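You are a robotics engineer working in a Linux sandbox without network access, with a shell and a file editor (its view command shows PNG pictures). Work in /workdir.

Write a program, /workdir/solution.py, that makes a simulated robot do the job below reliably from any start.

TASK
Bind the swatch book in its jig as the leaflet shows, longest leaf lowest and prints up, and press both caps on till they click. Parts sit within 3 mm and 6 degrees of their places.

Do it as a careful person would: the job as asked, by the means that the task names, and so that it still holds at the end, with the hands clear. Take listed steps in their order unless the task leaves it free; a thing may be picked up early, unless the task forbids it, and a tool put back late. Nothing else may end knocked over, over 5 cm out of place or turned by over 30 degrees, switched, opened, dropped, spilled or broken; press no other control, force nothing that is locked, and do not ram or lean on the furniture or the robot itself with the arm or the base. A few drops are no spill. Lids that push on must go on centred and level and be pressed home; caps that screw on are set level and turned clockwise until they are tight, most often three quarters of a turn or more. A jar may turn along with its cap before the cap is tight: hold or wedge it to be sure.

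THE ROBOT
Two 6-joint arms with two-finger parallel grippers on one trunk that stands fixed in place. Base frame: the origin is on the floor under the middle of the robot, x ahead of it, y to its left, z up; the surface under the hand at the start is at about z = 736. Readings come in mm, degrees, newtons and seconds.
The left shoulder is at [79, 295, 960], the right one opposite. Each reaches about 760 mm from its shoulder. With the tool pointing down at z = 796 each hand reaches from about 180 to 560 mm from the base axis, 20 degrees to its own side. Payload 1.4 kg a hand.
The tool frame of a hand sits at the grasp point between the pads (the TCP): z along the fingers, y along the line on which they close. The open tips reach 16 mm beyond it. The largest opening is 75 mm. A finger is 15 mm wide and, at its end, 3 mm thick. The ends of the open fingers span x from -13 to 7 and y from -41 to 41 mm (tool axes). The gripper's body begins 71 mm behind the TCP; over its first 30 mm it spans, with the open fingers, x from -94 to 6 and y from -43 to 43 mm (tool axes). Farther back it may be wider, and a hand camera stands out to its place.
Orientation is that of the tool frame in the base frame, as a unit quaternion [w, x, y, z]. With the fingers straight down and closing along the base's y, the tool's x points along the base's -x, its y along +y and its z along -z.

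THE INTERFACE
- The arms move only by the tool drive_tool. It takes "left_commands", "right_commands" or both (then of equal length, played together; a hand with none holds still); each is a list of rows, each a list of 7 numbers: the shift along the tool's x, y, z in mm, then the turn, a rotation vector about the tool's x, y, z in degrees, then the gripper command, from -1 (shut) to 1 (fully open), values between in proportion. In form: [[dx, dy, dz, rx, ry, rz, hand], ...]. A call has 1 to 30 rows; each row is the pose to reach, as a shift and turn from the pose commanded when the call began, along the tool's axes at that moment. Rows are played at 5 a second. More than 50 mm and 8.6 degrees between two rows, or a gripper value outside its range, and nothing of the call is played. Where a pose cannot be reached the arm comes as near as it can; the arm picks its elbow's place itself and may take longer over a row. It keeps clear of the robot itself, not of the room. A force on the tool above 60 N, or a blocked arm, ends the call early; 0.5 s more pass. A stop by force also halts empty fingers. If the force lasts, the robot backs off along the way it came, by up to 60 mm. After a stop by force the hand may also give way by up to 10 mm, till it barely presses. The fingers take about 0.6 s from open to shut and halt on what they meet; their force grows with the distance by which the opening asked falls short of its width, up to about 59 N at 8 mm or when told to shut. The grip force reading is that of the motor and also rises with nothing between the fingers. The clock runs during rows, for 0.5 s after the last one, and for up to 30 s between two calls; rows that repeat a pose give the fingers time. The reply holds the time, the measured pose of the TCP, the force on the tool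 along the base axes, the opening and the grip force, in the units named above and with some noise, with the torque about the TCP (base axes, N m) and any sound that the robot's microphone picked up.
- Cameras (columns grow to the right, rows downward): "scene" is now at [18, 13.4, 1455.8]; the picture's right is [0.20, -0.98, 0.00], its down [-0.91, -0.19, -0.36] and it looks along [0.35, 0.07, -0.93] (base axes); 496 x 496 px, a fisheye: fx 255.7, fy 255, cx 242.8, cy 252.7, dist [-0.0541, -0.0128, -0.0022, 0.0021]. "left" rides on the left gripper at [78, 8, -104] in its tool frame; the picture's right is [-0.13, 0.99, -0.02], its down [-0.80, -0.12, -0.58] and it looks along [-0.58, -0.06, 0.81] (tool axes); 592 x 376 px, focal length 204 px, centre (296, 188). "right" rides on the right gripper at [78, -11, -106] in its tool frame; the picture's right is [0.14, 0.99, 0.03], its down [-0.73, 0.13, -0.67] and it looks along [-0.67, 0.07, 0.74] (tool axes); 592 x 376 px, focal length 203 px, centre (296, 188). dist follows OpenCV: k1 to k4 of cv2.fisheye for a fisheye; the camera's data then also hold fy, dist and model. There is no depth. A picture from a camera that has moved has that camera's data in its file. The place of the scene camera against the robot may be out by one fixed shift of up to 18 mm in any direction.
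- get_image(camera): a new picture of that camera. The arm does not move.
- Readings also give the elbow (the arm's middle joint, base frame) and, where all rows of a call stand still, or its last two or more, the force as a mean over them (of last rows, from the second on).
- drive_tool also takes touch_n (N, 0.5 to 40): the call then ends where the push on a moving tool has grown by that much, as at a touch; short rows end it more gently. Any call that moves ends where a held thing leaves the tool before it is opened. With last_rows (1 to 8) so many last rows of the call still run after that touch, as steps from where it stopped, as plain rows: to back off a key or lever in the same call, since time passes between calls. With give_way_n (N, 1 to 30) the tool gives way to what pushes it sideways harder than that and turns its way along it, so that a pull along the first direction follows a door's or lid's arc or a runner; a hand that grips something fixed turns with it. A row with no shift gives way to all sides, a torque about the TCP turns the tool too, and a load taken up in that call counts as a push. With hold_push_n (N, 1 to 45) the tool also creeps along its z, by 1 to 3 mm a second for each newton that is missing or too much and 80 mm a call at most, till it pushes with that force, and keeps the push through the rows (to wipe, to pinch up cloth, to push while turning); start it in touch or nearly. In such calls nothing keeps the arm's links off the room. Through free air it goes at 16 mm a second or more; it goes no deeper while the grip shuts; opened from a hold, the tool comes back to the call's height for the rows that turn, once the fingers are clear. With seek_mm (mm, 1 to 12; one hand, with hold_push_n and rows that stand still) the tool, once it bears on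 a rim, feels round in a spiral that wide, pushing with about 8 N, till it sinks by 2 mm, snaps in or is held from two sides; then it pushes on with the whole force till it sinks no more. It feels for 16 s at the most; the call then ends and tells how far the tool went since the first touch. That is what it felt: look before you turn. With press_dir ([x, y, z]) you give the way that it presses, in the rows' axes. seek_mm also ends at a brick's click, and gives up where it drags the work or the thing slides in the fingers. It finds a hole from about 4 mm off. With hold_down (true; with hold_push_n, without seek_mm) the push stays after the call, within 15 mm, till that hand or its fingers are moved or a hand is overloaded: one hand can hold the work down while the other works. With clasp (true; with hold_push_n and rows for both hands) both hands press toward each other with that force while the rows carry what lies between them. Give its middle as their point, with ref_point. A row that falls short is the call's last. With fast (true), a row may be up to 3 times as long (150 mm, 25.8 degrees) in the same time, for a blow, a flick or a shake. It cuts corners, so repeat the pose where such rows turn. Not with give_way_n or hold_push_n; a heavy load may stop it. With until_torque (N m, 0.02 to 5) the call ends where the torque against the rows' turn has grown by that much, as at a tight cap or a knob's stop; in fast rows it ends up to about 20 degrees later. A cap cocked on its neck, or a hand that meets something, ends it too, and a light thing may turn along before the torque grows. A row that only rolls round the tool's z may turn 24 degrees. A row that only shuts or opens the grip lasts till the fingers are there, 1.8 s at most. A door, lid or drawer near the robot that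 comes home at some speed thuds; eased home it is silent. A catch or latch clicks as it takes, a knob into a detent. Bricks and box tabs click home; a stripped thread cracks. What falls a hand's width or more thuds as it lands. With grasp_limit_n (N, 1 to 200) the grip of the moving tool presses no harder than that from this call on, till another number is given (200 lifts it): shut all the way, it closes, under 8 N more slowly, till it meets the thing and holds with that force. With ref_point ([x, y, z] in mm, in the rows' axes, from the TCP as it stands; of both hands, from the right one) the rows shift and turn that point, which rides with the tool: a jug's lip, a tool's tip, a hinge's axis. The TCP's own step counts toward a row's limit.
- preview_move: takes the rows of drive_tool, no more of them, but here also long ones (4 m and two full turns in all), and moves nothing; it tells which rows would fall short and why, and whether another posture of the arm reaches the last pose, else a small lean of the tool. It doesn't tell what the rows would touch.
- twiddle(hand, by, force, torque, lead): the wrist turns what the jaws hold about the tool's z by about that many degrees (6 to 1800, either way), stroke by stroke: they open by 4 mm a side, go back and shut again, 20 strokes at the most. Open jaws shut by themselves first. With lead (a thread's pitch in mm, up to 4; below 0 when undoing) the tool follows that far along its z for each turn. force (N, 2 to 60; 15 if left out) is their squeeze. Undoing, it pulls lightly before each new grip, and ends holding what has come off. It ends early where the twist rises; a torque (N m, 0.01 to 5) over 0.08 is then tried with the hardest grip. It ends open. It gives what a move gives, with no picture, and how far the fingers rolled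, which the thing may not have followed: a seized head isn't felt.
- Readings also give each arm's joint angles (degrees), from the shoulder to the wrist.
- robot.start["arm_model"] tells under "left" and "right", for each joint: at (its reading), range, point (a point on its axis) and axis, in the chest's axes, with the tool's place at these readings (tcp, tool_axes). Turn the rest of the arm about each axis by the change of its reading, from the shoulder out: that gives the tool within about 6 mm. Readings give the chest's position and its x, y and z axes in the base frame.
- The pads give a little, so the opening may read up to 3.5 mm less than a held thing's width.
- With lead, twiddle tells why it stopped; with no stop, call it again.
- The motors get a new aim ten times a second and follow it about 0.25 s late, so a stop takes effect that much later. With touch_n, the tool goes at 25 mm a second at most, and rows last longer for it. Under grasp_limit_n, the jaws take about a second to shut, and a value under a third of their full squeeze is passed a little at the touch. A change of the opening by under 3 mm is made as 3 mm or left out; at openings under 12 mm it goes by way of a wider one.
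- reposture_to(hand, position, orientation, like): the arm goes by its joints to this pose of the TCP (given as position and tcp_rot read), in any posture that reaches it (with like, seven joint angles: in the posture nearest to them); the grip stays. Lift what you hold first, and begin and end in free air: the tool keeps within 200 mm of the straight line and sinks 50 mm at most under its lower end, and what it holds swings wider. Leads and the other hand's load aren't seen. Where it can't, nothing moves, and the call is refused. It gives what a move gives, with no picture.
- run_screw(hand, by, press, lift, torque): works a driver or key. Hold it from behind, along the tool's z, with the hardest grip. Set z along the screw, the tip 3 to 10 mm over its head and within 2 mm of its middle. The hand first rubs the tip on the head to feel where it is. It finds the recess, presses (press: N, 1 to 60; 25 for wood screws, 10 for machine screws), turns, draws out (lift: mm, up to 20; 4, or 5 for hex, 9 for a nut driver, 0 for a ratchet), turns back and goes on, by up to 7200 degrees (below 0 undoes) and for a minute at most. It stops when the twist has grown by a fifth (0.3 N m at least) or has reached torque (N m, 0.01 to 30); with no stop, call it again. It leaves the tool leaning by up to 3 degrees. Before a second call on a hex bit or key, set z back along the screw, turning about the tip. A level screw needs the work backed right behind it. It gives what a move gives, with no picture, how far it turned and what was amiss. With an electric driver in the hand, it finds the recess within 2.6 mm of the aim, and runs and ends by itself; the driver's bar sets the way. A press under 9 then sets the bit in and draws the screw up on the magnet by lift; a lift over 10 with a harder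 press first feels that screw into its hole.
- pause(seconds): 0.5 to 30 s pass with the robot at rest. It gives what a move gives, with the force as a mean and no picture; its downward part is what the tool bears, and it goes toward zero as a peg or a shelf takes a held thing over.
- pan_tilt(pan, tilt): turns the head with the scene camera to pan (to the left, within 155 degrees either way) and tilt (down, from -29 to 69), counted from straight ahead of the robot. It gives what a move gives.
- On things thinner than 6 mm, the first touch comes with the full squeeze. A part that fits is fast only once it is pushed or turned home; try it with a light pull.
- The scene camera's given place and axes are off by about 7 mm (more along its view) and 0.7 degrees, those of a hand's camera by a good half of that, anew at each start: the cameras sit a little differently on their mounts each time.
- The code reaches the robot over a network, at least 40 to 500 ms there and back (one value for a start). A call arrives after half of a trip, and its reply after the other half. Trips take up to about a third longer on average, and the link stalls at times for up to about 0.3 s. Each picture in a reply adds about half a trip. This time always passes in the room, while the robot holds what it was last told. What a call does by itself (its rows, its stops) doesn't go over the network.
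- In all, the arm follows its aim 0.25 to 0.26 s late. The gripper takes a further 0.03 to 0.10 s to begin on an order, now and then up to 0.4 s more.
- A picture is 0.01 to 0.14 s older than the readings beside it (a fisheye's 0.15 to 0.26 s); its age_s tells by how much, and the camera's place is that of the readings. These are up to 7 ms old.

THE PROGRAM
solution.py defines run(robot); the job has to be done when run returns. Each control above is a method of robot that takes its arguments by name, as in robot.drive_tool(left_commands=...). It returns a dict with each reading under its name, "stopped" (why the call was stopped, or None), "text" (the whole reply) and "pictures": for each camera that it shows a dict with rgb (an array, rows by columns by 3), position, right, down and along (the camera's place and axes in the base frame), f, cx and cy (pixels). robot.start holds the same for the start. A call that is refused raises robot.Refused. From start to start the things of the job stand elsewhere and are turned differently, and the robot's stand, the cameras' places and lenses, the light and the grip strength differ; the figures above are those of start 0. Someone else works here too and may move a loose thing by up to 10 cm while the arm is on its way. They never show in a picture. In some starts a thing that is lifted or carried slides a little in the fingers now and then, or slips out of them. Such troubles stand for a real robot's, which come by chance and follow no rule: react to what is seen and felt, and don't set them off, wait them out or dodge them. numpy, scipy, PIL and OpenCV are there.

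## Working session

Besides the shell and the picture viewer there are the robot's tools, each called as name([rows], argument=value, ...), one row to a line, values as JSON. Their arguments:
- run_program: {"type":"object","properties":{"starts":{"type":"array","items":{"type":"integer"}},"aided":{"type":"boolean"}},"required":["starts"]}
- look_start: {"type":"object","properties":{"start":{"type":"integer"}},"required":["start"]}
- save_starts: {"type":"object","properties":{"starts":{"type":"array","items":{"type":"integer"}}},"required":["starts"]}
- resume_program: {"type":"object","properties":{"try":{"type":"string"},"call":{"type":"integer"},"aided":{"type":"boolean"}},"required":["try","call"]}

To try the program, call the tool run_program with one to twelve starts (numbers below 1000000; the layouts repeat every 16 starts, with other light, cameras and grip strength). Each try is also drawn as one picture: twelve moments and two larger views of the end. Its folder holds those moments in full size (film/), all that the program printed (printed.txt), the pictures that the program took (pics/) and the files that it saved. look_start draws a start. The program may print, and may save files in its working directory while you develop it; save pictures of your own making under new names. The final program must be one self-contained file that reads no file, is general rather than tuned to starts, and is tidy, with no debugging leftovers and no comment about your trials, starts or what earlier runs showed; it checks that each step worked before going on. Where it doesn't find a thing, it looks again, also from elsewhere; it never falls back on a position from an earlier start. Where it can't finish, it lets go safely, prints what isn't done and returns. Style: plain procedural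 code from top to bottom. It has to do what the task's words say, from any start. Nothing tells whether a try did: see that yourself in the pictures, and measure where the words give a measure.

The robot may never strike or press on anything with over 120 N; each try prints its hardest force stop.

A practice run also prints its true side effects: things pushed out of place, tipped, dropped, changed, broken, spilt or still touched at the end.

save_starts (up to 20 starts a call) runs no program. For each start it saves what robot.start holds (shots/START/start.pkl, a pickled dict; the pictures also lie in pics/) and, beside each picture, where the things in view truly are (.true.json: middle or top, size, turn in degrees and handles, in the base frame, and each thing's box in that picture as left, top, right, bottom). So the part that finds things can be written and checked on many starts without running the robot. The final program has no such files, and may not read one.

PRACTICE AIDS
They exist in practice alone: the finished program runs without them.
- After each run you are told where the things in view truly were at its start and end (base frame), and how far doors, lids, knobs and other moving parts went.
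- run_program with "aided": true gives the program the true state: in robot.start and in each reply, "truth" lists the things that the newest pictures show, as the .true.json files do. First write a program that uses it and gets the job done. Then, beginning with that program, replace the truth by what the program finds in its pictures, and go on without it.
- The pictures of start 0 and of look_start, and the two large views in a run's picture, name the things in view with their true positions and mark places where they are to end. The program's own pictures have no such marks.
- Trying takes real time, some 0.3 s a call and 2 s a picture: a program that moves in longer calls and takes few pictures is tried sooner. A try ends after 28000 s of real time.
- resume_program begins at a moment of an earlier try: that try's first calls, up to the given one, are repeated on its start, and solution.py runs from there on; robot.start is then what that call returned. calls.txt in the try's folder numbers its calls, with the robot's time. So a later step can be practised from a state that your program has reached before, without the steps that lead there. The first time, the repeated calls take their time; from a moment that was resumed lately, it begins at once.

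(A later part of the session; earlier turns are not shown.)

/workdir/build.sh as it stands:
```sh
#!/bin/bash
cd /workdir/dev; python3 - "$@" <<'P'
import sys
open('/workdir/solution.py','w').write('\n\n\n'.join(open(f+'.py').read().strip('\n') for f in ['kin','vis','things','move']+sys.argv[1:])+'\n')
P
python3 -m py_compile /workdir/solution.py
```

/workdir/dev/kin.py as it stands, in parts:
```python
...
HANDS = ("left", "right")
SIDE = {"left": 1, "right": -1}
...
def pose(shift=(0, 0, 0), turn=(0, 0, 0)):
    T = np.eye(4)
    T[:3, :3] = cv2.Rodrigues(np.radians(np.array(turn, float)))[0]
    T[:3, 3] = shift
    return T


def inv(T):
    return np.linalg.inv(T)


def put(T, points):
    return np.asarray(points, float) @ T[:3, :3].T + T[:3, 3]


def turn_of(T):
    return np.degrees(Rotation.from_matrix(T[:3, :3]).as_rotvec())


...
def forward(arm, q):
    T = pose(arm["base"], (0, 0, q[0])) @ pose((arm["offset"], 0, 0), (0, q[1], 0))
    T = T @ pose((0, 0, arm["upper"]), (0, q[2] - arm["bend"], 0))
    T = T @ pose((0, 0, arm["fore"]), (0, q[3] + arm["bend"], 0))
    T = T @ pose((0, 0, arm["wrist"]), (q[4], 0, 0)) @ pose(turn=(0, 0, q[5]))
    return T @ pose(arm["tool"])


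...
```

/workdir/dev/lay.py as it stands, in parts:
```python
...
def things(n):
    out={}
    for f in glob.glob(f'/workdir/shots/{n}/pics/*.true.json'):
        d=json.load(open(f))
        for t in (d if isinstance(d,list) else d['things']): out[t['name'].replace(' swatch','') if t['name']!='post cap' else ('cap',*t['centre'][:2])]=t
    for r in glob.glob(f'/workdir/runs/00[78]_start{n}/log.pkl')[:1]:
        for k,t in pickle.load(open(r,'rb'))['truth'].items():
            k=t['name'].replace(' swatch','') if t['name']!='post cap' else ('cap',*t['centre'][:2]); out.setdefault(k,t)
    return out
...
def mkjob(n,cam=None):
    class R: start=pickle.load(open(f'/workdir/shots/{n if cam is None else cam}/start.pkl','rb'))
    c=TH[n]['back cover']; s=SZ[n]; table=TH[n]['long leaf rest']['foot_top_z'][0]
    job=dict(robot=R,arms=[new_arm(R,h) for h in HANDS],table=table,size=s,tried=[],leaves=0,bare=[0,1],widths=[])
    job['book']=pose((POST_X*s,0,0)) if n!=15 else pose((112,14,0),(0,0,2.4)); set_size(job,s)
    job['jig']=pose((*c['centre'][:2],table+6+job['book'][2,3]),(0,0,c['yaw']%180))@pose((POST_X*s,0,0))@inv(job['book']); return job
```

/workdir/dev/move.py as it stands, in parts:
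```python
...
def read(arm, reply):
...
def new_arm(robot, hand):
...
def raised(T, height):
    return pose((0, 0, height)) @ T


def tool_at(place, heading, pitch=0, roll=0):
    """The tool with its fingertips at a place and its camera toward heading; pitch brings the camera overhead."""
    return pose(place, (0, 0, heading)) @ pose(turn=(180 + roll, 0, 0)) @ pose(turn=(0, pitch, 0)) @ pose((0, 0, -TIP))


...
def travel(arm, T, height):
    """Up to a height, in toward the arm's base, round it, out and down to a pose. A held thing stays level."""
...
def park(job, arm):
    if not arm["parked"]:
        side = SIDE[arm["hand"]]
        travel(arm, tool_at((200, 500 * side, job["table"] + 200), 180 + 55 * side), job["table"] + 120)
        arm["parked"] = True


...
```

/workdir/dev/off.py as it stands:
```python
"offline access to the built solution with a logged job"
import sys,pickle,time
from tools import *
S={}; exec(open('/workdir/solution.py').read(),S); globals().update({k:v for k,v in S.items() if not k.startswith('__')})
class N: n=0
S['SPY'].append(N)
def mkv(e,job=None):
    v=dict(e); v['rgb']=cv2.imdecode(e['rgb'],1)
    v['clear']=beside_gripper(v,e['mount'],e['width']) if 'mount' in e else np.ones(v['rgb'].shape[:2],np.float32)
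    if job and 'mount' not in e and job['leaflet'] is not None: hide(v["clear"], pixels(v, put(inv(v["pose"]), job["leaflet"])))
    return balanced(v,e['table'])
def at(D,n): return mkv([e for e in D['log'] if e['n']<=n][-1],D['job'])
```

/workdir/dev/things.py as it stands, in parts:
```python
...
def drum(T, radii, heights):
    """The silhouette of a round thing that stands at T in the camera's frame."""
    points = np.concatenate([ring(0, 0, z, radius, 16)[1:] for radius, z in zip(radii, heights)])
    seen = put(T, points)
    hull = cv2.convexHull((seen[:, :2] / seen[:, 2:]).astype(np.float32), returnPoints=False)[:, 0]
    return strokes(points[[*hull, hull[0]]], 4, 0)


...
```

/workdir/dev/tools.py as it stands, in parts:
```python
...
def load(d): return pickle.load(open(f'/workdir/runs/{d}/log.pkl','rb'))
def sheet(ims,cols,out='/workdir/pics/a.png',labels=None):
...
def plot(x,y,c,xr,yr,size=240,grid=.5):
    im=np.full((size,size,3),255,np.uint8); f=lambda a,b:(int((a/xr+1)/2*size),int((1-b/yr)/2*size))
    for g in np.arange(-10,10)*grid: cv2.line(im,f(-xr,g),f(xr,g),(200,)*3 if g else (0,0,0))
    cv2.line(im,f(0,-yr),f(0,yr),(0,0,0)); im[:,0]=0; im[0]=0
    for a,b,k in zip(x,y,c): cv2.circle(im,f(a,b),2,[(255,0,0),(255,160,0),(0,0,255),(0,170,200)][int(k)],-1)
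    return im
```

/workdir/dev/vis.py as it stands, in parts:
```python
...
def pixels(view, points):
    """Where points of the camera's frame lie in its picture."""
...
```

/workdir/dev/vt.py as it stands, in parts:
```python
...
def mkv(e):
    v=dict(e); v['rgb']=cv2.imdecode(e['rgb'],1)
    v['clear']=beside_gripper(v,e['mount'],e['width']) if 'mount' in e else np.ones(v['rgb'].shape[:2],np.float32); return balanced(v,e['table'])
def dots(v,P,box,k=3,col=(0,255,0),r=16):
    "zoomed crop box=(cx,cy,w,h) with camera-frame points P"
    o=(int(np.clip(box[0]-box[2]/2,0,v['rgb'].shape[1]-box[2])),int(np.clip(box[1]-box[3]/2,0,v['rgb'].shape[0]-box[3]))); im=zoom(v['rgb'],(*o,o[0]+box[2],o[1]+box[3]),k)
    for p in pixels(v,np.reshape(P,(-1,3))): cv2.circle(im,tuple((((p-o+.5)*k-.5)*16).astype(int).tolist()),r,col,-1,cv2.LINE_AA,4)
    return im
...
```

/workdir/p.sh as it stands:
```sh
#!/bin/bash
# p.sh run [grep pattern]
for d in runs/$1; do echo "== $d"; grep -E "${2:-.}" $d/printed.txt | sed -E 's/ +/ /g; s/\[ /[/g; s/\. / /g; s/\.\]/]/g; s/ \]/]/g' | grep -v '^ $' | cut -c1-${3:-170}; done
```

```bash
cd /workdir; ./build.sh setup hand leaves caps job dbg; head -1 runs/025_start2/printed.txt; cd dev; python3 - <<'P'
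from tools import *
for r in '021_start1','021_start4','022_start13','023_start3','023_start6','023_start7':
    D=load(r); last={}
    for e in D['log'][-4:]:
        for t in e['truth'] or []: last[t['name'] if t['name']!='post cap' else tuple(t['centre'][:2])]=t
    print(r,[(t['name'][:5],t['foot_top_z']) for t in last.values() if t['name'][:4] in('post','back','titl')])
O=load('025_start2')
import re,collections
print(collections.Counter(re.sub(r'[-0-9.]+','N',o[4])[:260] for o in O).most_common(8))
P
cd ..; ./p.sh '023_start[67]' 'press|snap' 100; ./p.sh '021_start4' 'press|snap' 100
```

```text
[[-148.0, 173.0], [-88.0, 118.0], [0.0, 0.0], [2.0, 175.0], [-88.0, 88.0], [2.0, 178.0], [-118.0, 118.0]]
021_start1 [('title', [774.0, 778.0]), ('post ', [779.0, 792.0]), ('back ', [754.0, 786.0]), ('post ', [779.0, 792.0])]
021_start4 [('title', [776.0, 780.0]), ('post ', [781.0, 795.0]), ('post ', [781.0, 795.0]), ('back ', [754.0, 789.0])]
022_start13 [('title', [771.0, 775.0]), ('post ', [776.0, 790.0]), ('post ', [776.0, 790.0]), ('back ', [751.0, 784.0])]
023_start3 [('title', [772.0, 776.0]), ('post ', [777.0, 791.0]), ('post ', [777.0, 791.0]), ('back ', [752.0, 784.0])]
023_start6 [('title', [760.0, 764.0]), ('post ', [765.0, 779.0]), ('back ', [740.0, 773.0]), ('post ', [765.0, 779.0])]
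023_start7 [('title', [758.0, 761.0]), ('post ', [762.0, 775.0]), ('back ', [738.0, 770.0]), ('post ', [762.0, 775.0])]
[('every row is in reach', 473), ("left hand would fall short: row N (row N: the arm would meet the robot's body; short by N mm and N degrees; no clear posture reaches the last pose from here)", 97), ("left hand would fall short: row N (row N: the arm would meet the robot's body; short by N mm and N degrees; no clear posture reaches the last pose from here; it does with the tool turned by [N, N, N] degrees about the base axes)", 61), ("right hand would fall short: row N (row N: the arm would meet the robot's body; short by N mm and N degrees; no clear posture reaches the last pose from here)", 28), ("right hand would fall short: row N (row N: the arm would meet the robot's body; short by N mm and N degrees; no clear posture reaches the last pose from here; it does with the tool turned by [N, N, N] degrees about the base axes)", 17), ('right hand would fall short: row N (row N: joint N at its end (N is at the shoulder); short by N mm and N degrees; no clear posture reaches the last pose from here; it does with the tool turned by [N, N, N] degrees about the base axes)', 8), ('left hand would fall short: row N (row N: joint N at its end (N is at the shoulder); short by N mm and N degrees; another posture of the arm reaches the last pose)', 6), ('left hand would fall short: row N (row N: joint N at its end (N is at the shoulder); short by N mm and N degrees; no clear posture reaches the last pose from here)', 3)]
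== runs/023_start6
#399 press 8 [-2.9, 0.5, 5.3] [-1.8 0.5 -9.7 0.4 -1.6 0.2] [-2.3 -0.1 23.7]
#401 press 16 [-11.1, 4.0, 13.7] [-1.6 0.4 -9.9 0.4 -2 0.2] [-2.3 0.1 23.6]
#403 press 24 [3.9, -1.6, 21.5] [-1.3 0.6 -10.1 0.3 -2.3 0.2] [-2.2 0 23.4]
#405 press 32 [-1.5, 0.2, 28.8] [-1.2 0.7 -9.8 0.3 -2.9 0.2] [-2.2 -0 23.3]
#406 REPLY ['heard: snap']
#407 press 40 [-5.7, 1.2, 34.7] [-1.1 0.4 -10.9 0.3 -3.3 0.2] [-2.2 -0 23.3]
#482 press 8 [-3.6, 1.0, 6.4] [0.1 0.1 -7.7 -1.4 -1 0.2] [-2.7 -0.1 20.9]
#484 press 16 [6.8, -3.6, 16.0] [0 0.1 -8.1 -1.4 -1.3 0.2] [-2.7 -0.2 20.9]
#486 press 24 [-7.4, 4.6, 21.4] [0 0 -8.3 -1.3 -1.4 0.2] [-2.7 -0.1 20.9]
#488 press 32 [0.9, 0.2, 28.5] [0.1 0.1 -8.5 -1.1 -2 0.2] [-2.6 -0.2 20.7]
#489 REPLY ['heard: snap']
#490 press 40 [-0.6, 0.7, 36.0] [-0.4 -0.5 -9.5 -0.7 -2.3 0.2] [-2.6 -0.1 20.7]
== runs/023_start7
#475 press 8 [-3.8, -2.1, 7.7] [0.6 0.3 -6 -0.5 -0.7 0.2] [-4.4 -0 17.7]
#477 press 16 [1.8, 1.0, 15.3] [0.7 0.3 -6.2 -0.4 -0.6 0.2] [-4.4 -0 17.7]
#478 REPLY ['heard: snap']
#479 press 24 [-3.2, -2.0, 23.0] [0.1 0 -7.8 -0.4 -0.2 0.2] [-4.8 0 17.8]
#523 press 8 [-2.6, -1.3, 6.2] [-0 0 -7.1 -0.3 0.1 0.1] [-1.4 0.1 22.8]
#525 press 16 [-4.6, -3.0, 14.8] [-0 0.1 -7.4 -0.2 0.1 0.1] [-1.5 0.1 22.8]
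#526 REPLY ['heard: snap']
#527 press 24 [5.6, 2.6, 23.1] [-0.3 -0.3 -9.7 -0.2 -0.8 0.1] [-1.7 0.1 22.5]
== runs/021_start4
#509 press 8 [-1.8, 2.0, 8.5] [0.4 -0.1 -8.5 0.4 -0.5 0.1] [-1.7 -0.1 22.6]
#511 press 16 [-4.7, 4.6, 15.3] [0.4 -0 -8.6 0.5 -0.6 0.1] [-1.7 -0.1 22.5]
#513 press 24 [-5.1, 3.7, 23.9] [0.4 -0.1 -8.7 0.7 -0.8 0.1] [-1.6 -0.1 22.5]
#515 press 32 [4.7, -4.1, 30.8] [0.4 -0.3 -8.7 1 -0.8 0.1] [-1.6 -0.1 22.5]
#516 REPLY ['heard: snap']
#517 press 40 [1.9, -1.3, 37.5] [0.2 -0.7 -9.5 1.2 -0.7 0.1] [-1.6 -0.1 22.5]
#604 press 8 [-2.3, 1.7, 6.0] [-1.3 1.3 -10.5 0.5 -0.1 0] [-0.5 -0.1 22]
#606 press 16 [0.7, -0.5, 14.2] [-1.3 1.3 -10.6 0.5 -0.5 0] [-0.5 -0.1 22]
#608 press 24 [-1.2, -0.4, 22.4] [-1.3 1.2 -10.9 0.6 -0.9 0] [-0.5 -0 22]
#610 press 32 [-0.9, 1.2, 29.0] [-1.3 0.8 -11.7 1.5 -1.2 0] [-0.5 -0 22.1]
#611 REPLY ['heard: snap']
#612 press 40 [-1.3, 2.3, 34.9] [-1.1 0.5 -13 1.7 -1.7 0.1] [-0.5 -0 22.1]
```

```bash
cd /workdir/dev; python3 - <<'P'
from vt import *
ims=[];lab=[]
for r in '021_start1','021_start4','022_start13','023_start3','023_start6','023_start7':
    D=load(r)
    for e in D['log']:
        if any(s.startswith(' press 8') for s in e.get('said',[])):
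            v=mkv(e); T,s=v['cap']; ims.append(dots(v,put(T,drum(T,[8*s]*2,(0,12*s))[:,0]),(*pixels(v,put(T,(0,0,6))),50,50),6)); lab.append(r[9:]+' '+[x for x in e['said'] if 'press' in x][0].split('[')[2][:18]+' %.3f %.1f'%(s,(e['width']+.85)/s))
sheet(ims,4,labels=lab)
P
```

```text
(no output)
```

View /workdir/pics/a.png

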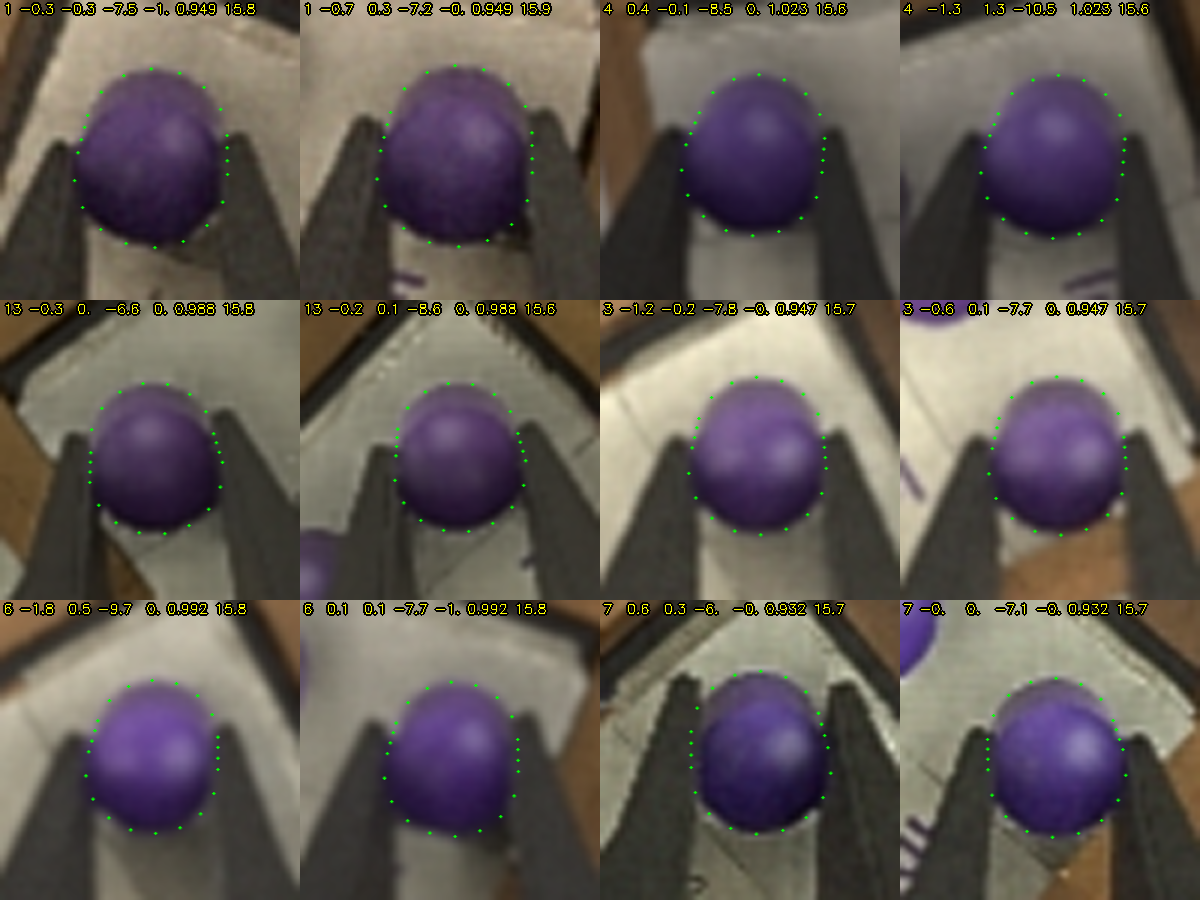

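```bash
cd /workdir/dev; python3 - <<'P'
from off import *
import re
O=load('025_start2'); ims=[]
bad=np.array(['body' in o[4] for o in O]); ok=np.array([o[4].startswith('every') for o in O])
for o in O:
    if 'body' not in o[4] and not o[4].startswith('every'): print(o[0][0],o[2].round(),round(o[3]),o[4][35:62],end=' | ')
print()
def rad(o,p): return np.hypot(*(put(o[1],p)-o[6])[:2])
F={'j3':np.array([o[2][2] for o in O]),'cam':np.array([rad(o,(80,0,-115)) for o in O]),'body':np.array([rad(o,(-44,0,-100)) for o in O]),'wrist':np.array([rad(o,(-44,0,-166)) for o in O]),'tcp':np.array([rad(o,(0,0,0)) for o in O]),'room':np.array([o[3] for o in O]),'j1':np.array([o[2][0]*SIDE[o[0]] for o in O]),'z':np.array([o[1][2,3] for o in O])}
P={k:np.array([put(o[1],p)*[1,SIDE[o[0]],1] for o in O]) for k,p in dict(cam=(80,0,-115),body=(-44,0,-100),back=(-90,0,-100),tcp=(0,0,0)).items()}
c=np.where(bad,0,np.where(ok,2,1))
ims=[plot(P[k][:,0]-200,P[k][:,1]-300,c,250,400,380,100) for k in P]+[plot(F['j3']-130,F['cam']-200,c,50,200,380,50),plot(F['j3']-130,F['body']-200,c,50,200,380,50)]
sheet(ims,3,labels=[*P,'j3-130 (+-50) / cam r-200','j3 / body r'])
P
```

```text
l [-82.  19. 151.  -4. -13. 112.] 6 row 1: joint 6 at its end ( | l [-73.  -7. 151.  37.  -8. 112.] 6 row 1: joint 6 at its end ( | l [-85.  29.  93.  79. -10. 107.] 9 row 1: joint 6 at its end ( | l [  84.    6.  134.   40.   -0. -109.] 9 row 1: joint 6 at its end ( | l [ 91. -27. 173.  11.   8. -94.] -14 row 1: joint 6 at its end ( | l [ 79.  20. 128.  38.   4. -99.] 19 row 1: joint 6 at its end ( | l [  96.   11.  127.   59.   17. -108.] 10 row 1: joint 6 at its end ( | l [ 90.  -2. 139.  65.  28. -83.] 23 row 1: joint 6 at its end ( | l [  85.    8.  142.   27.   18. -108.] 10 row 1: joint 6 at its end ( | l [ -9.  30.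 178. -55. -31.  97.] -13 row 1: joint 3 at its end ( | r [ -8. -17. 140.  57.  19. 104.] 14 (row 1: joint 6 at its end  | r [-91.  17. 115.  42. -21.  33.] 46 (row 1: joint 1 at its end  | r [-75.  40. 109.  52.   0. 107.] 11 (row 1: joint 6 at its end  | r [-39.   6. 117.  78.  21. 113.] 5 (row 1: joint 6 at its end  | r [ 27.   1. 141.  36. -17. 117.] 1 (row 1: joint 6 at its end  | r [  73.   -8.  152.   17.  -13. -106.] 12 (row 1: joint 6 at its end  | r [ -1. -15. 135.  62.   3. 108.] 10 (row 1: joint 6 at its end  | r [-98.  -0. 134.  44. -22.  46.] 36 (row 1: joint 1 at its end  | r [64. 42. 74. 83.  1. 30.] 5 (row 1: joint 4 at its end  | 
```

View /workdir/pics/a.png

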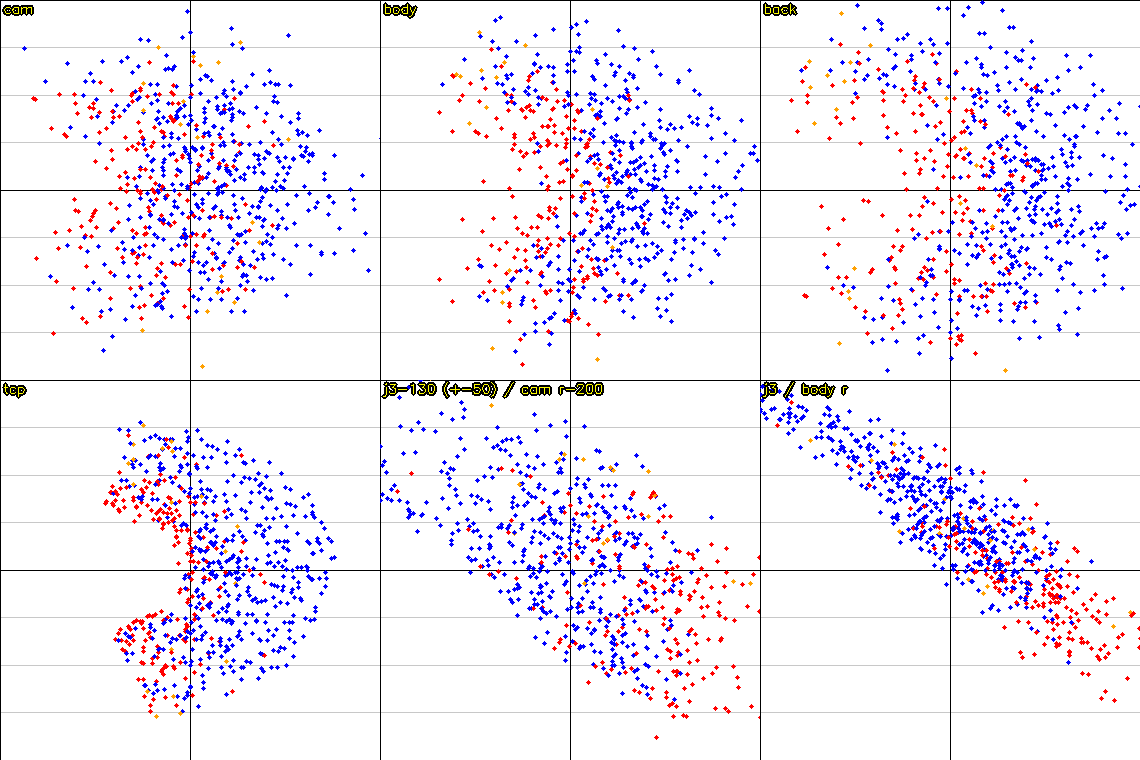

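```bash
cd /workdir/dev; python3 - <<'P'
from off import *
O=load('025_start2'); O=[o for o in O if 'body' in o[4] or o[4].startswith('every')]
bad=np.array(['body' in o[4] for o in O]); res=[]
T=np.array([o[1] for o in O]); B=np.array([o[6] for o in O]); sd=np.array([SIDE[o[0]] for o in O])
def feat(x,y,z,bx,mode):
    d=[]
    for s in 1,-1:
        p=(T@[x,s*y,z,1])[:,:3]-B; p[:,1]*=sd; p[:,0]-=bx
        d.append(np.hypot(p[:,0],np.maximum(p[:,1],-p[:,1]*mode)))
    return np.min(d,0)
for x,y,z,bx,mode in itertools.product((-110,-90,-65,-44,-20,0),(0,30,60,90),(-160,-130,-100,-70,-30),(-40,-20,0,20),(0,.3,.6,1)):
    f=feat(x,y,z,bx,mode); th=np.arange(60,280,4); e=[((f<t)!=bad).sum() for t in th]; res.append((min(e),int(th[np.argmin(e)]),x,y,z,bx,mode))
res.sort(); print(bad.sum(),len(bad)); print(*res[:6],sep='\n'); print([r for r in res if r[3]==0][:2])
f=feat(*res[0][2:])
for o,v in sorted(zip(O,f),key=lambda a:-a[1]):
    if 'body' in o[4] and v>res[0][1]+8: print(o[0][0],round(v),o[2].round(),o[1][:3,3].round(),o[4].split('short by')[1][:8])
P
```

```text
208 681
(np.int64(116), 220, -20, 0, -70, -40, 1)
(np.int64(118), 192, -20, 0, -130, -20, 1)
(np.int64(118), 204, -20, 0, -30, -40, 0.6)
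(np.int64(118), 216, -44, 0, -70, -40, 1)
(np.int64(119), 184, -20, 30, -70, -40, 1)
(np.int64(119), 204, -44, 0, -70, -20, 1)
[(np.int64(116), 220, -20, 0, -70, -40, 1), (np.int64(118), 192, -20, 0, -130, -20, 1)]
l 361 [-78.  44.  88.  68.   2.  40.] [148.   2. 816.]  160.0 m
l 342 [-61.  29. 128.  11.  -4.  49.] [255.  44. 751.]  22.0 mm
l 340 [-60.  54.  85.  81.   2.  29.] [206.  85. 810.]  10.0 mm
l 327 [-53.  19. 129.  23. -38. -35.] [298. 119. 809.]  15.0 mm
l 326 [-75.  19. 123.  33. -29. -61.] [183.  15. 816.]  46.0 mm
l 324 [-83.  35. 115.  42. -32. -82.] [148.  14. 765.]  132.0 m
l 322 [ 39.  24. 150. -29. -18.  12.] [268. 542. 754.]  58.0 mm
l 313 [-62.  13. 139.   6.   2.   9.] [204.  36. 792.]  73.0 mm
l 307 [-59.  27. 130.  20.   7. -64.] [152.  28. 757.]  65.0 mm
l 302 [-59.  31. 103.  73.   7.  42.] [188. 104. 859.]  10.0 mm
l 301 [-46.  34. 114.  54.  24. -36.] [156.  66. 819.]  68.0 mm
l 300 [-42.  30. 111.  61.  24.  -7.] [180.  93. 844.]  40.0 mm
l 297 [-64.  32. 106.  66.  -3.   2.] [169.  97. 841.]  88.0 mm
r 296 [-86.  35. 112.  58. -15.  71.] [ 159. -541.  807.]  62.0 mm
l 295 [-62.  34. 116.  46.   4.   6.] [163.  85. 779.]  116.0 m
r 285 [-65.   7. 151.  -2.  21.  87.] [ 169. -574.  791.]  70.0 mm
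r 284 [-37.  36. 109.  69.  14.  19.] [ 201. -441.  833.]  12.0 mm
l 281 [ 71.  15. 153. -17.  11.  10.] [172. 558. 760.]  60.0 mm
l 280 [-46.  34. 123.  45. -22. -83.] [228. 157. 751.]  54.0 mm
l 276 [-75.  -4. 147.  17.   4.  95.] [168.  32. 840.]  104.0 m
l 276 [-81.  35. 115.  59. -15.  50.] [168.  99. 811.]  112.0 m
l 275 [-66.  20. 120.  61.  10.  97.] [165.  93. 828.]  79.0 mm
r 275 [-87.  13. 138.  24. -32.  56.] [ 193. -536.  836.]  38.0 mm
l 274 [-25.  22. 148.  -2. -34. -23.] [298. 274. 749.]  46.0 mm
l 270 [-62.   9. 152.   3.   3. -98.] [140.  33. 784.]  140.0 m
l 266 [-64.  22. 139.  26. -10.  90.] [225. 124. 765.]  97.0 mm
l 266 [-49.   5. 133.  40.  29.  36.] [163.  90. 848.]  41.0 mm
r 265 [-49.  -4. 153.  14.  26. 106.] [ 208. -522.  817.]  22.0 mm
l 265 [ 55.   6. 146.  11. -30. -27.] [145. 538. 806.]  12.0 mm
l 264 [-50.  18. 136.  31.  20. -62.] [132.  70. 802.]  123.0 m
l 263 [-43. -10. 149.  23.  11. -96.] [195.  71. 859.]  21.0 mm
l 262 [-60.   9. 143.  22. -37. -36.] [239. 149. 809.]  11.0 mm
r 262 [-100.   21.  152.   -8.  -24.  103.] [ 119. -582.  772.]  170.0 m
l 259 [-37.  25. 132.  44.  24. 100.] [206. 154. 766.]  26.0 mm
l 254 [-42.  28. 129.  40.  12.  42.] [195. 170. 768.]  33.0 mm
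r 253 [-15.  10. 164. -23. -25.  -1.] [ 293. -291.  763.]  38.0 mm
l 253 [-47.   1. 163. -14.  -4. -51.] [214. 101. 783.]  34.0 mm
r 252 [-45.   7. 135.  49.  10.  99.] [ 219. -440.  825.]  47.0 mm
l 250 [-45.  36. 127.  43.   3. -55.] [157. 140. 754.]  53.0 mm
r 250 [-27.   5. 154.   7. -27. -51.] [ 270. -359.  776.]  33.0 mm
l 249 [-74.  22. 123.  62. -21.  42.] [194. 150. 858.]  31.0 mm
l 247 [-45.   6. 131.  48.  20.   4.] [158. 126. 857.]  21.0 mm
l 247 [-69.  21. 136.  33. -22. -66.] [157. 116. 769.]  84.0 mm
l 246 [-81.  21. 139.  20. -20.   4.] [150. 103. 768.]  152.0 m
l 245 [ 47.  10. 158. -11. -17.  -4.] [181. 496. 761.]  42.0 mm
l 245 [-43.  30. 129.  42.  25.  -5.] [139. 129. 788.]  118.0 m
l 244 [-102.   12.  130.   57.  -32.   85.] [139.  70. 883.]  163.0 m
l 242 [-90.  23. 146.  15. -23. 102.] [165.  80. 764.]  169.0 m
l 242 [ 56.  25. 132.  46.   5. -66.] [204. 417. 786.]  27.0 mm
l 241 [ 63.  14. 145.  30.  25. -91.] [246. 423. 805.]  26.0 mm
r 240 [-58.   3. 127.  56.   7.  -2.] [ 143. -474.  880.]  38.0 mm
l 239 [ -33.    2.  153.   20.   23. -100.] [178.  96. 817.]  74.0 mm
l 237 [-39.  14. 132.  55.   8.  71.] [206. 207. 825.]  8.0 mm 
l 237 [-37.  16. 128.  57.   4.   5.] [183. 196. 842.]  37.0 mm
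r 236 [-33.  31. 135.  32.  25. -21.] [ 151. -461.  768.]  143.0 m
l 235 [-51.  35. 120.  63. -10. -21.] [165. 193. 815.]  64.0 mm
r 232 [-23. -14. 161.   9. -26. -45.] [ 268. -339.  814.]  21.0 mm
l 232 [-49.  20. 131.  47.  10.   6.] [148. 159. 808.]  108.0 m
l 231 [ 70.  33. 123.  55.   3. -19.] [136. 442. 798.]  98.0 mm
l 229 [ 54. -11. 150.  28.  -5. -51.] [197. 455. 833.]  16.0 mm
```

```bash
cd /workdir/dev; python3 - <<'P'
from off import *
from scipy.optimize import differential_evolution as de
O=load('025_start2'); O=[o for o in O if 'body' in o[4] or o[4].startswith('every')]
bad=np.array(['body' in o[4] for o in O]); res=[]
T=np.array([o[1] for o in O]); sd=np.array([SIDE[o[0]] for o in O])
def feat(p):
    D=[]
    for pt,r in ((0,40,10),0),((0,-40,10),0),((80,0,-115),p[0]),((p[8],p[1],-100),p[2]),((p[8],-p[1],-100),p[2]):
        x,y,z=(T@[*pt,1])[:,:3].T; y=y*sd
        D.append(np.minimum(np.hypot(np.maximum(x-p[3],0),np.maximum(y-p[4],0))-p[5],np.hypot(x-p[6],y)-p[7])-r)
    return np.min(D,0)
r=de(lambda p:np.sum(1/(1+np.exp(-np.clip(feat(p)*np.where(bad,1,-1)/4,-30,30)))),[(0,90),(0,120),(0,100),(-100,150),(200,500),(0,200),(-100,100),(50,300),(-90,0)],seed=1,maxiter=150,tol=1e-3)
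f=feat(r.x); print(r.x,((f<0)!=bad).sum())
for o,v in sorted(zip(O,f),key=lambda a:-a[1]):
    if ('body' in o[4] and v>12) or (o[4][0]=='e' and v<-15): print(o[4][0],round(v),o[2].round().astype(int),o[1][:3,3].astype(int),o[4].split('short by')[-1][:6])
P
```

```text
[  1.81  42.96  43.51 118.95 408.76  11.07 100.    65.87 -29.71] 109
r 87 [-86  35 112  58 -15  71] [ 158 -541  807]  62.0 
r 64 [-37  36 109  69  14  19] [ 200 -441  833]  12.0 
l 56 [ 39  24 150 -29 -18  12] [267 541 753]  58.0 
r 54 [-87  13 138  24 -32  56] [ 193 -536  835]  38.0 
l 48 [-25  22 148  -2 -34 -23] [297 274 749]  46.0 
r 41 [-100   21  152   -8  -24  103] [ 118 -582  772]  170.0
r 39 [-65   7 151  -2  21  87] [ 168 -574  791]  70.0 
l 38 [-37  25 132  44  24 100] [206 153 765]  26.0 
l 36 [-53  19 129  23 -38 -35] [297 119 809]  15.0 
l 34 [ 55   6 146  11 -30 -27] [145 538 805]  12.0 
r 33 [-27   5 154   7 -27 -51] [ 270 -358  776]  33.0 
r 32 [-15  10 164 -23 -25  -1] [ 292 -290  763]  38.0 
l 31 [ 71  15 153 -17  11  10] [171 558 760]  60.0 
l 24 [-37  16 128  57   4   5] [183 196 842]  37.0 
r 24 [-45   7 135  49  10  99] [ 219 -439  824]  47.0 
l 21 [-42  28 129  40  12  42] [194 169 767]  33.0 
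l 21 [-39  14 132  55   8  71] [206 206 824]  8.0 m
r 20 [-23 -14 161   9 -26 -45] [ 268 -338  813]  21.0 
l 20 [ -16   12  143   47   -5 -103] [196 231 791]  29.0 
l 18 [ 70  33 123  55   3 -19] [135 442 797]  98.0 
r 17 [-49  -4 153  14  26 106] [ 208 -522  817]  22.0 
l 16 [-46  34 123  45 -22 -83] [227 156 750]  54.0 
l 16 [-42  30 111  61  24  -7] [179  92 843]  40.0 
l 12 [-29  16 146  41 -31  17] [197 334 821]  20.0 
l 12 [ 56  25 132  46   5 -66] [204 417 786]  27.0 
e -18 [-56  -5 148   5  -2  -9] [217  63 838] every 
e -19 [ 55  19 125  64   4 -27] [ 173 -192  853] every 
e -19 [ 61  12 136  12 -16 -65] [211 -13 804] every 
e -19 [-31 -18 153  53 -14  90] [207 306 858] every 
e -21 [ 62   7 116  73  21  86] [ 178 -111  905] every 
e -21 [ 58 -12 152  56  28 -97] [223 342 876] every 
e -21 [-57  14 120  76   2 -29] [118 160 901] every 
e -22 [ 72 -21 143  46  -3 -84] [159 488 888] every 
e -22 [ 60 -17 145  25  15   2] [ 213 -111  879] every 
e -24 [-49 -20 136  60  -3 -83] [158 133 913] every 
e -27 [ 57 -25 150  48  15  53] [ 148 -184  862] every 
e -30 [ 59  11 122  57  -7 -12] [ 153 -117  866] every 
e -34 [ 60  21 143  38  20  93] [ 147 -178  759] every 
e -34 [ -69   13  108   74  -17 -112] [166  47 899] every 
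e -36 [-54   4 120  51  -4 -74] [201  52 891] every 
e -38 [-72  17 111  58   0  87] [193  28 871] every 
e -41 [ 59 -22 157  41  15 -79] [ 208 -220  850] every 
e -43 [ 67  14 138  11  -1 -41] [197 -42 789] every 
e -44 [ 52 -23 144  45  -8 -41] [ 177 -156  884] every 
e -47 [  68  -11  154   18  -20 -104] [141 -56 832] every 
e -49 [ 68   9 150  19  25 -25] [ 204 -173  794] every 
e -49 [ 60 -39 150  38  16 -10] [ 200 -166  912] every 
e -51 [-71   3 123  41   1  50] [182  34 886] every 
e -54 [-76  11 118  44  -3  82] [189   2 872] every 
e -55 [-74   8 120  69  -7  49] [165 132 900] every 
e -55 [-90 -11 141  67 -18  79] [153 172 902] every 
e -55 [-14 -31 161  56 -34  65] [158 404 886] every 
e -55 [-76  -3 129  79 -27 -91] [128 176 909] every 
e -55 [-83 -27 141  60  -4  39] [114 165 909] every 
e -55 [ 30 -38 157  50 -19  95] [137 454 888] every 
e -55 [-86  12 121  73 -15  -7] [105 151 902] every 
e -55 [-53 -25 144  46  27  35] [124 124 899] every 
e -55 [ 71  11 136  40   2  10] [ 117 -124  813] every 
e -55 [ 74 -16 144  19   5 -10] [156 -47 887] every 
e -55 [ 45  -6 159  22 -30 -41] [ 121 -157  795] every 
e -55 [ 79   8 136  58  22 -28] [ 164 -187  869] every 
e -55 [ 75 -10 148  37  15 -14] [ 151 -156  843] every 
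e -55 [ 92  13 150  11  25   9] [ 117 -109  768] every 
e -58 [ 66  18 116  55  24  93] [200 -54 840] every 
e -59 [ 66  26 100  73 -15 -46] [154 -58 883] every 
e -60 [-72  38  88  86  -7 -24] [140  56 891] every 
e -64 [-72  10 112  61 -14 -58] [144  46 896] every 
e -71 [ 71  -5 129  32  20  19] [196 -35 906] every 
e -90 [-81  33  89  82 -11  23] [151  39 904] every 
```

```bash
cd /workdir/dev; python3 - <<'P'
from off import *
from scipy.optimize import differential_evolution as de
O=load('025_start2'); O=[o for o in O if 'no clear' in o[4] or o[4].startswith('every')]
bad=np.array(['no clear' in o[4] for o in O]); res=[]
T=np.array([o[1] for o in O]); sd=np.array([SIDE[o[0]] for o in O]); Q=np.array([o[2] for o in O])
ims=[]
for z0,z1 in (700,790),(790,840),(840,950):
    m=(T[:,2,3]>z0)&(T[:,2,3]<z1); 
    ims.append(plot(T[m,0,3]-250,(T[:,1,3]*sd)[m]-300,np.where(bad,np.where(Q[:,2]>147,1,0),np.where(Q[:,2]>147,3,2))[m],150,350,380,100))
ims.append(plot(Q[:,2]-140,Q[:,3],np.where(bad,0,2),40,90,380,30))
m=T[:,0,3]>230
ims.append(plot(Q[m,2]-140,Q[m,3],np.where(bad,0,2)[m],40,90,380,30))
W=T@[-44,0,-200,1]
ims.append(plot(W[m,0]-250,(W[:,1]*sd)[m]-300,np.where(bad,0,2)[m],150,350,380,100))
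sheet(ims,3,labels=['low x100-400','mid','high','j3 100-180/j4','same, tcp x>230','wrist xy, tcp x>230'])
P
```

```text
(no output)
```

View /workdir/pics/a.png

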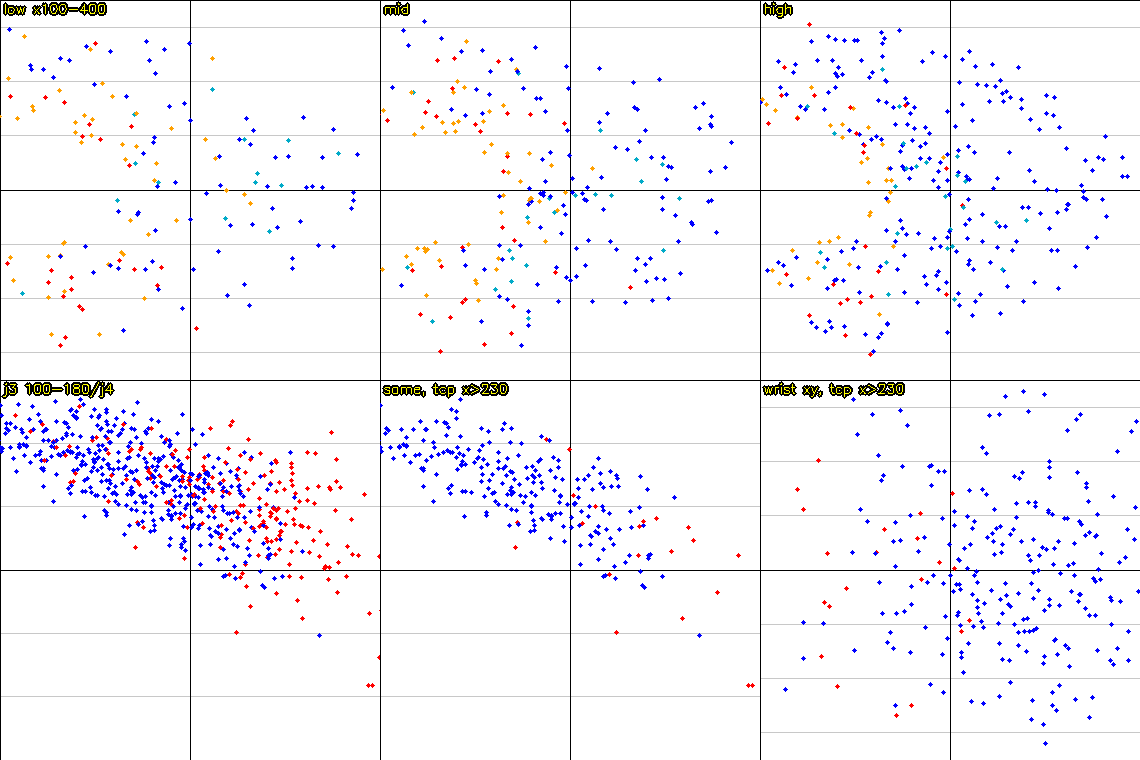

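```bash
cd /workdir && cat > dev/exp7.py <<'P'
def run(robot):
    L,R=[new_arm(robot,h) for h in HANDS]; job=dict(table=745)
    park(job,L); park(job,R)
    def pv(arm,T):
        D=inv(forward(arm,arm['aim']))@T
        return robot.preview_move(**{arm['hand']+'_commands':[np.r_[D[:3,3],turn_of(D),1].tolist()]})
    T=tool_at((330,0,860),180); travel(L,T,860); r=pv(R,T); print(list(r),r['text'])
    park(job,L); print('lead',(L['aim']-L['joints']).round(2))
    T=forward(L,np.array([74,-6,154,17,20,-29.])); print(pv(L,T)['text'])
    travel(L,raised(T,20),860); travel(L,pose((-40,-30,20))@T,800); L['aim']=L['joints']
    park(job,L); print('lead',(L['aim']-L['joints']).round(2))
    for k in range(2):
        r=robot.pause(seconds=.5); T=forward(L,L['aim'])
        r2=robot.reposture_to(hand='left',position=T[:3,3].tolist(),orientation=np.roll(Rotation.from_matrix(T[:3,:3]).as_quat(),1).tolist(),like=list(r['left_joint angles']))
        read(L,r2); print(r2['time']-r['time'],r2['stopped'],[l for l in r2['text'].split('\n') if not l.startswith(('left_','right_','chest'))]); print('lead',(L['aim']-L['joints']).round(2))
        travel(L,tool_at((330,0,860),180),860); park(job,L); print('lead',(L['aim']-L['joints']).round(2))
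    print(' '*3000)
P
./build.sh exp7
```

```text
(no output)
```

run_program(starts=[4], aided=true)

```text
start 4: the program ran to its end; ended at 77 s after 23 calls; force stops 0; side effects: none; picture: runs/026_start4/film.png
truly, at the start (base frame, mm): floral swatch leaf middle [495.0, 236.0, 767.0], turned -95.0 degrees; striped swatch leaf middle [393.0, -297.0, 768.0], turned 93.0 degrees; spotted swatch leaf middle [590.0, 228.0, 767.0], turned -95.0 degrees; zigzag swatch leaf middle [394.0, 226.0, 767.0], turned -91.0 degrees; title cover middle [482.0, -295.0, 768.0], turned -87.0 degrees; post cap middle [417.0, -444.0, 752.0], turned 65.0 degrees; post cap middle [551.0, -132.0, 752.0], turned -157.0 degrees; short leaf rest middle [439.0, -295.0, 755.0], turned -87.0 degrees; long leaf rest middle [495.0, 236.0, 755.0], turned -95.0 degrees
truly, at the end (base frame, mm): floral swatch leaf middle [495.0, 236.0, 767.0], turned -95.0 degrees; striped swatch leaf middle [393.0, -297.0, 768.0], turned 93.0 degrees; spotted swatch leaf middle [590.0, 228.0, 767.0], turned -95.0 degrees; zigzag swatch leaf middle [394.0, 226.0, 767.0], turned -91.0 degrees; title cover middle [482.0, -295.0, 768.0], turned -87.0 degrees; post cap middle [417.0, -444.0, 752.0], turned 65.0 degrees; post cap middle [551.0, -132.0, 752.0], turned -157.0 degrees; short leaf rest middle [439.0, -295.0, 755.0], turned -87.0 degrees
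```

```bash
cd /workdir && ./p.sh 026_start4 . 420
```

```text
== runs/026_start4
['stopped', 'text', 'right hand would fall short', 'truth', 'pictures'] right hand would fall short: row 1 (row 1: the arm would meet the other arm; short by 140.0 mm and 15.0 degrees; no clear posture reaches the last pose from here)
lead [0.24 -1.21 0.85 0.62 0.31 0.55]
every row is in reach
lead [-0.3 1.91 -2.7 0.88 -1.73 0.06]
0.7999999999999972 None ['time: 38.8', 'head pan, tilt: [14.3, 40.7]']
lead [-0.31 0.91 -1.14 0.64 -1.03 0.06]
lead [0.36 -0.84 0.59 0.68 0.7 0.66]
0.8000000000000043 None ['time: 58.7', 'head pan, tilt: [14.3, 40.7]']
lead [0.36 -0.84 0.59 0.68 0.7 0.66]
lead [0.46 -0.99 0.58 0.83 0.4 0.66]
```

```bash
cd /workdir; grep -B3 -A4 'left the tool' runs/0[12]*/printed.txt | sed -E 's/ +/ /g; s/printed.txt//' | cut -c6-150
```

```text
014_start10/-#265 over [-0.7 -0.4 -0.2 -0. -0. 0.3]
014_start10/-#267 high 0.573
014_start10/-#268 width 53 0.994 0.994
014_start10/:#269 REPLY ['stopped in row 7 (left hand): the held thing left the tool; the commanded pose is now the measured one']
014_start10/:#269 SETBACK stopped in row 7 (left hand): the held thing left the tool; the commanded pose is now the measured one
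014_start10/-#273 found spotted leaf 0.868 [397.5 66. 770.6 -1.2 2.4 82.7]
014_start10/-#276 take left [-42.7 0. 11.6 179.3 0. 15.7] 0.836 [399.2 69.2 768.2 -0.5 1.1 83.3]
014_start10/-#279 over [ 0.5 2.8 -4.7 -0.1 -0.1 -0.3]
014_start10/-#282 over [ 1.8 -1.5 1. -0.1 0.1 -0.4]

019_start1/-#157 over [-0.9 0.3 0.9 0.4 0.1 0.1]
019_start1/-#159 high 2.17
019_start1/-#160 width 50.2 0.945 0.955
019_start1/:#161 REPLY ['stopped in row 8 (left hand): the held thing left the tool; the commanded pose is now the measured one']
019_start1/:#161 SETBACK stopped in row 8 (left hand): the held thing left the tool; the commanded pose is now the measured one
019_start1/-#165 found striped leaf 0.972 [318.5 163.4 753.9 1.4 -1. 109.8]
019_start1/-#168 take left [-45.4 0. 11. 177.3 0. 31.3] 0.986 [319. 162.5 754.6 0.5 -0.4 109.8]
019_start1/-#171 over [-0.3 -0.1 -0.4 -0.1 -0.1 0.4]
019_start1/-#173 high 3.77

023_start12/-#238 high 1.49 [-0.9 1. -1.6 -0.5 -0.3 -0.1] 1.57 0.5
023_start12/-#239 width 53.2 54.2
023_start12/-#241 held [ 0.9 0. -0.7 -0. -0.3 0.1]
023_start12/:#242 REPLY ['stopped in row 20 (left hand): the held thing left the tool; the commanded pose is now the measured one']
023_start12/:#242 SETBACK stopped in row 20 (left hand): the held thing left the tool; the commanded pose is now the measured one
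023_start12/:spotted leaf: stopped in row 20 (left hand): the held thing left the tool; the commanded pose is now the measured one
023_start12/-#247 found spotted leaf 0.445 [577.4 47.5 750.5 -9.1 -25.2 0.3]
023_start12/-#249 found spotted leaf 0.369 [463.9 17.1 761.8 1.3 1. -96.2]
023_start12/-#253 scene spotted leaf [(1.08, array([476., 99.])), (0.89, array([460., -55.])), (0.66, array([479., 124.])), (0.55, array([499., -
023_start12/-#256 found spotted leaf 0.906 [474.3 98.6 765.8 1.4 -1.7 83.2]

023_start12/-#339 high -0.123 [ 0.1 0.4 0.1 1.9 -0.1 0. ] 1.57 0.5
023_start12/-#340 width 53.3 54.1
023_start12/-#342 held [-0.5 0. 1.2 -1.3 -0.1 0. ]
023_start12/:#344 REPLY ['stopped in row 19 (left hand): the held thing left the tool; the commanded pose is now the measured one']
023_start12/:#344 SETBACK stopped in row 19 (left hand): the held thing left the tool; the commanded pose is now the measured one
023_start12/:zigzag leaf: stopped in row 19 (left hand): the held thing left the tool; the commanded pose is now the measured one
023_start12/-#349 found zigzag leaf 0.96 [500.4 97.9 771.8 -0.3 0.3 84.3]
023_start12/-#352 take left [-31.4 0. 11. 179.8 0. 7.9] 0.983 [496.8 107.6 774.5 -0.2 0.5 85.9]
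023_start12/-#358 hover [ 0.2 5.6 -18. -1.9 -1.9 -0.5] taps 3
023_start12/-#359 hover [ -1.3 6.6 -20.9 -2.3 -2.3 -0.2] taps 0

023_start2/-#169 high -0.232 [-1.1 -1.5 0.4 -0.7 -0.3 0.2] 2.44 0.5
023_start2/-#170 width 53.8 54.6
023_start2/-#172 held [ 0.8 0.4 0.6 0.8 -0.2 0.8]
023_start2/:#173 REPLY ['stopped in row 15 (left hand): the held thing left the tool; the commanded pose is now the measured one']
023_start2/:#173 SETBACK stopped in row 15 (left hand): the held thing left the tool; the commanded pose is now the measured one
023_start2/:spotted leaf: stopped in row 15 (left hand): the held thing left the tool; the commanded pose is now the measured one
023_start2/-#178 found spotted leaf 1 [313.8 535.2 768.3 0.9 -0.6 105.4]
023_start2/-#181 take left [-32.7 0. 10.8 179.3 0. 15.7] 0.986 [312.7 537. 766.2 0.9 -0.7 105.6]
023_start2/-#187 hover [ 2.5 7.8 -12.6 -2.6 0.3 -0.3] taps 3
023_start2/-#188 hover [ 4.7 7.7 -13.2 -2.7 1. -0.3] taps 0
```

```bash
cd /workdir && ls runs/023_start12 runs/023_start12/film | head -30 | tr '\n' ' '; ls runs/023_start12/pics | sed -n '1,3p;$p'; ./p.sh 023_start12 . 110 | grep -A18 -E 'CHECKPOINT (spot|zig)' | grep -vE 'hover|scene|REPLY|high'; sed -n '240,246p;342,347p' runs/023_start12/calls.txt
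```

```text
runs/023_start12: pics printed.txt solution.py 000_left.json
000_left.png
000_right.json
466_right.png
#169 CHECKPOINT spotted leaf
#175 found spotted leaf 0.956 [590.8 472.1 768.5 0.2 -0.8 108]
#178 spots 102
#183 take left [-57.2 2.2 6.9 171.4 -1 -15] 0.928 [586.5 472.4 770.1 -0.1 -0.4 107.9]
#219 width 53.1 54.4
#221 held [-0.2 0.6 -2 0.9 1.6 -0.3]
#229 found spotted leaf 0.874 [390.2 99.2 745.5 0.1 -0.1 84.6]
#232 take left [-41.4 0 11 179.8 0 7.9] 0.888 [391 99.8 745.7 0 0.2 85]
--
#322 CHECKPOINT zigzag leaf
#328 found zigzag leaf 0.966 [415.2 394.1 752.2 -10.1 6.2 106.5]
#331 take left [-41.4 0 11 179.8 0 7.9] 1 [416.3 391.4 749.8 -13 5.9 106.5]
#340 width 53.3 54.1
#342 held [-0.5 0 1.2 -1.3 -0.1 0]
#344 SETBACK stopped in row 19 (left hand): the held thing left the tool; the commanded pose is now the measur
zigzag leaf: stopped in row 19 (left hand): the held thing left the tool; the commanded pose is now the measur
#349 found zigzag leaf 0.96 [500.4 97.9 771.8 -0.3 0.3 84.3]
#352 take left [-31.4 0 11 179.8 0 7.9] 0.983 [496.8 107.6 774.5 -0.2 0.5 85.9]ls: cannot access 'runs/023_start12/film': No such file or directory
sed: can't read runs/023_start12/calls.txt: No such file or directory
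```

```bash
cd /workdir/dev && python3 - <<'P'
from tools import *
fs=sorted(glob.glob('../runs/023_start12/pics/*.png')); import os
sel=[f for f in fs if int(os.path.basename(f)[:3]) in (241,247,256,342,349,352)]
sheet([cv2.imread(f)[:,86:506,::-1] for f in sel],3,labels=[os.path.basename(f) for f in sel])
P
```

```text
(no output)
```

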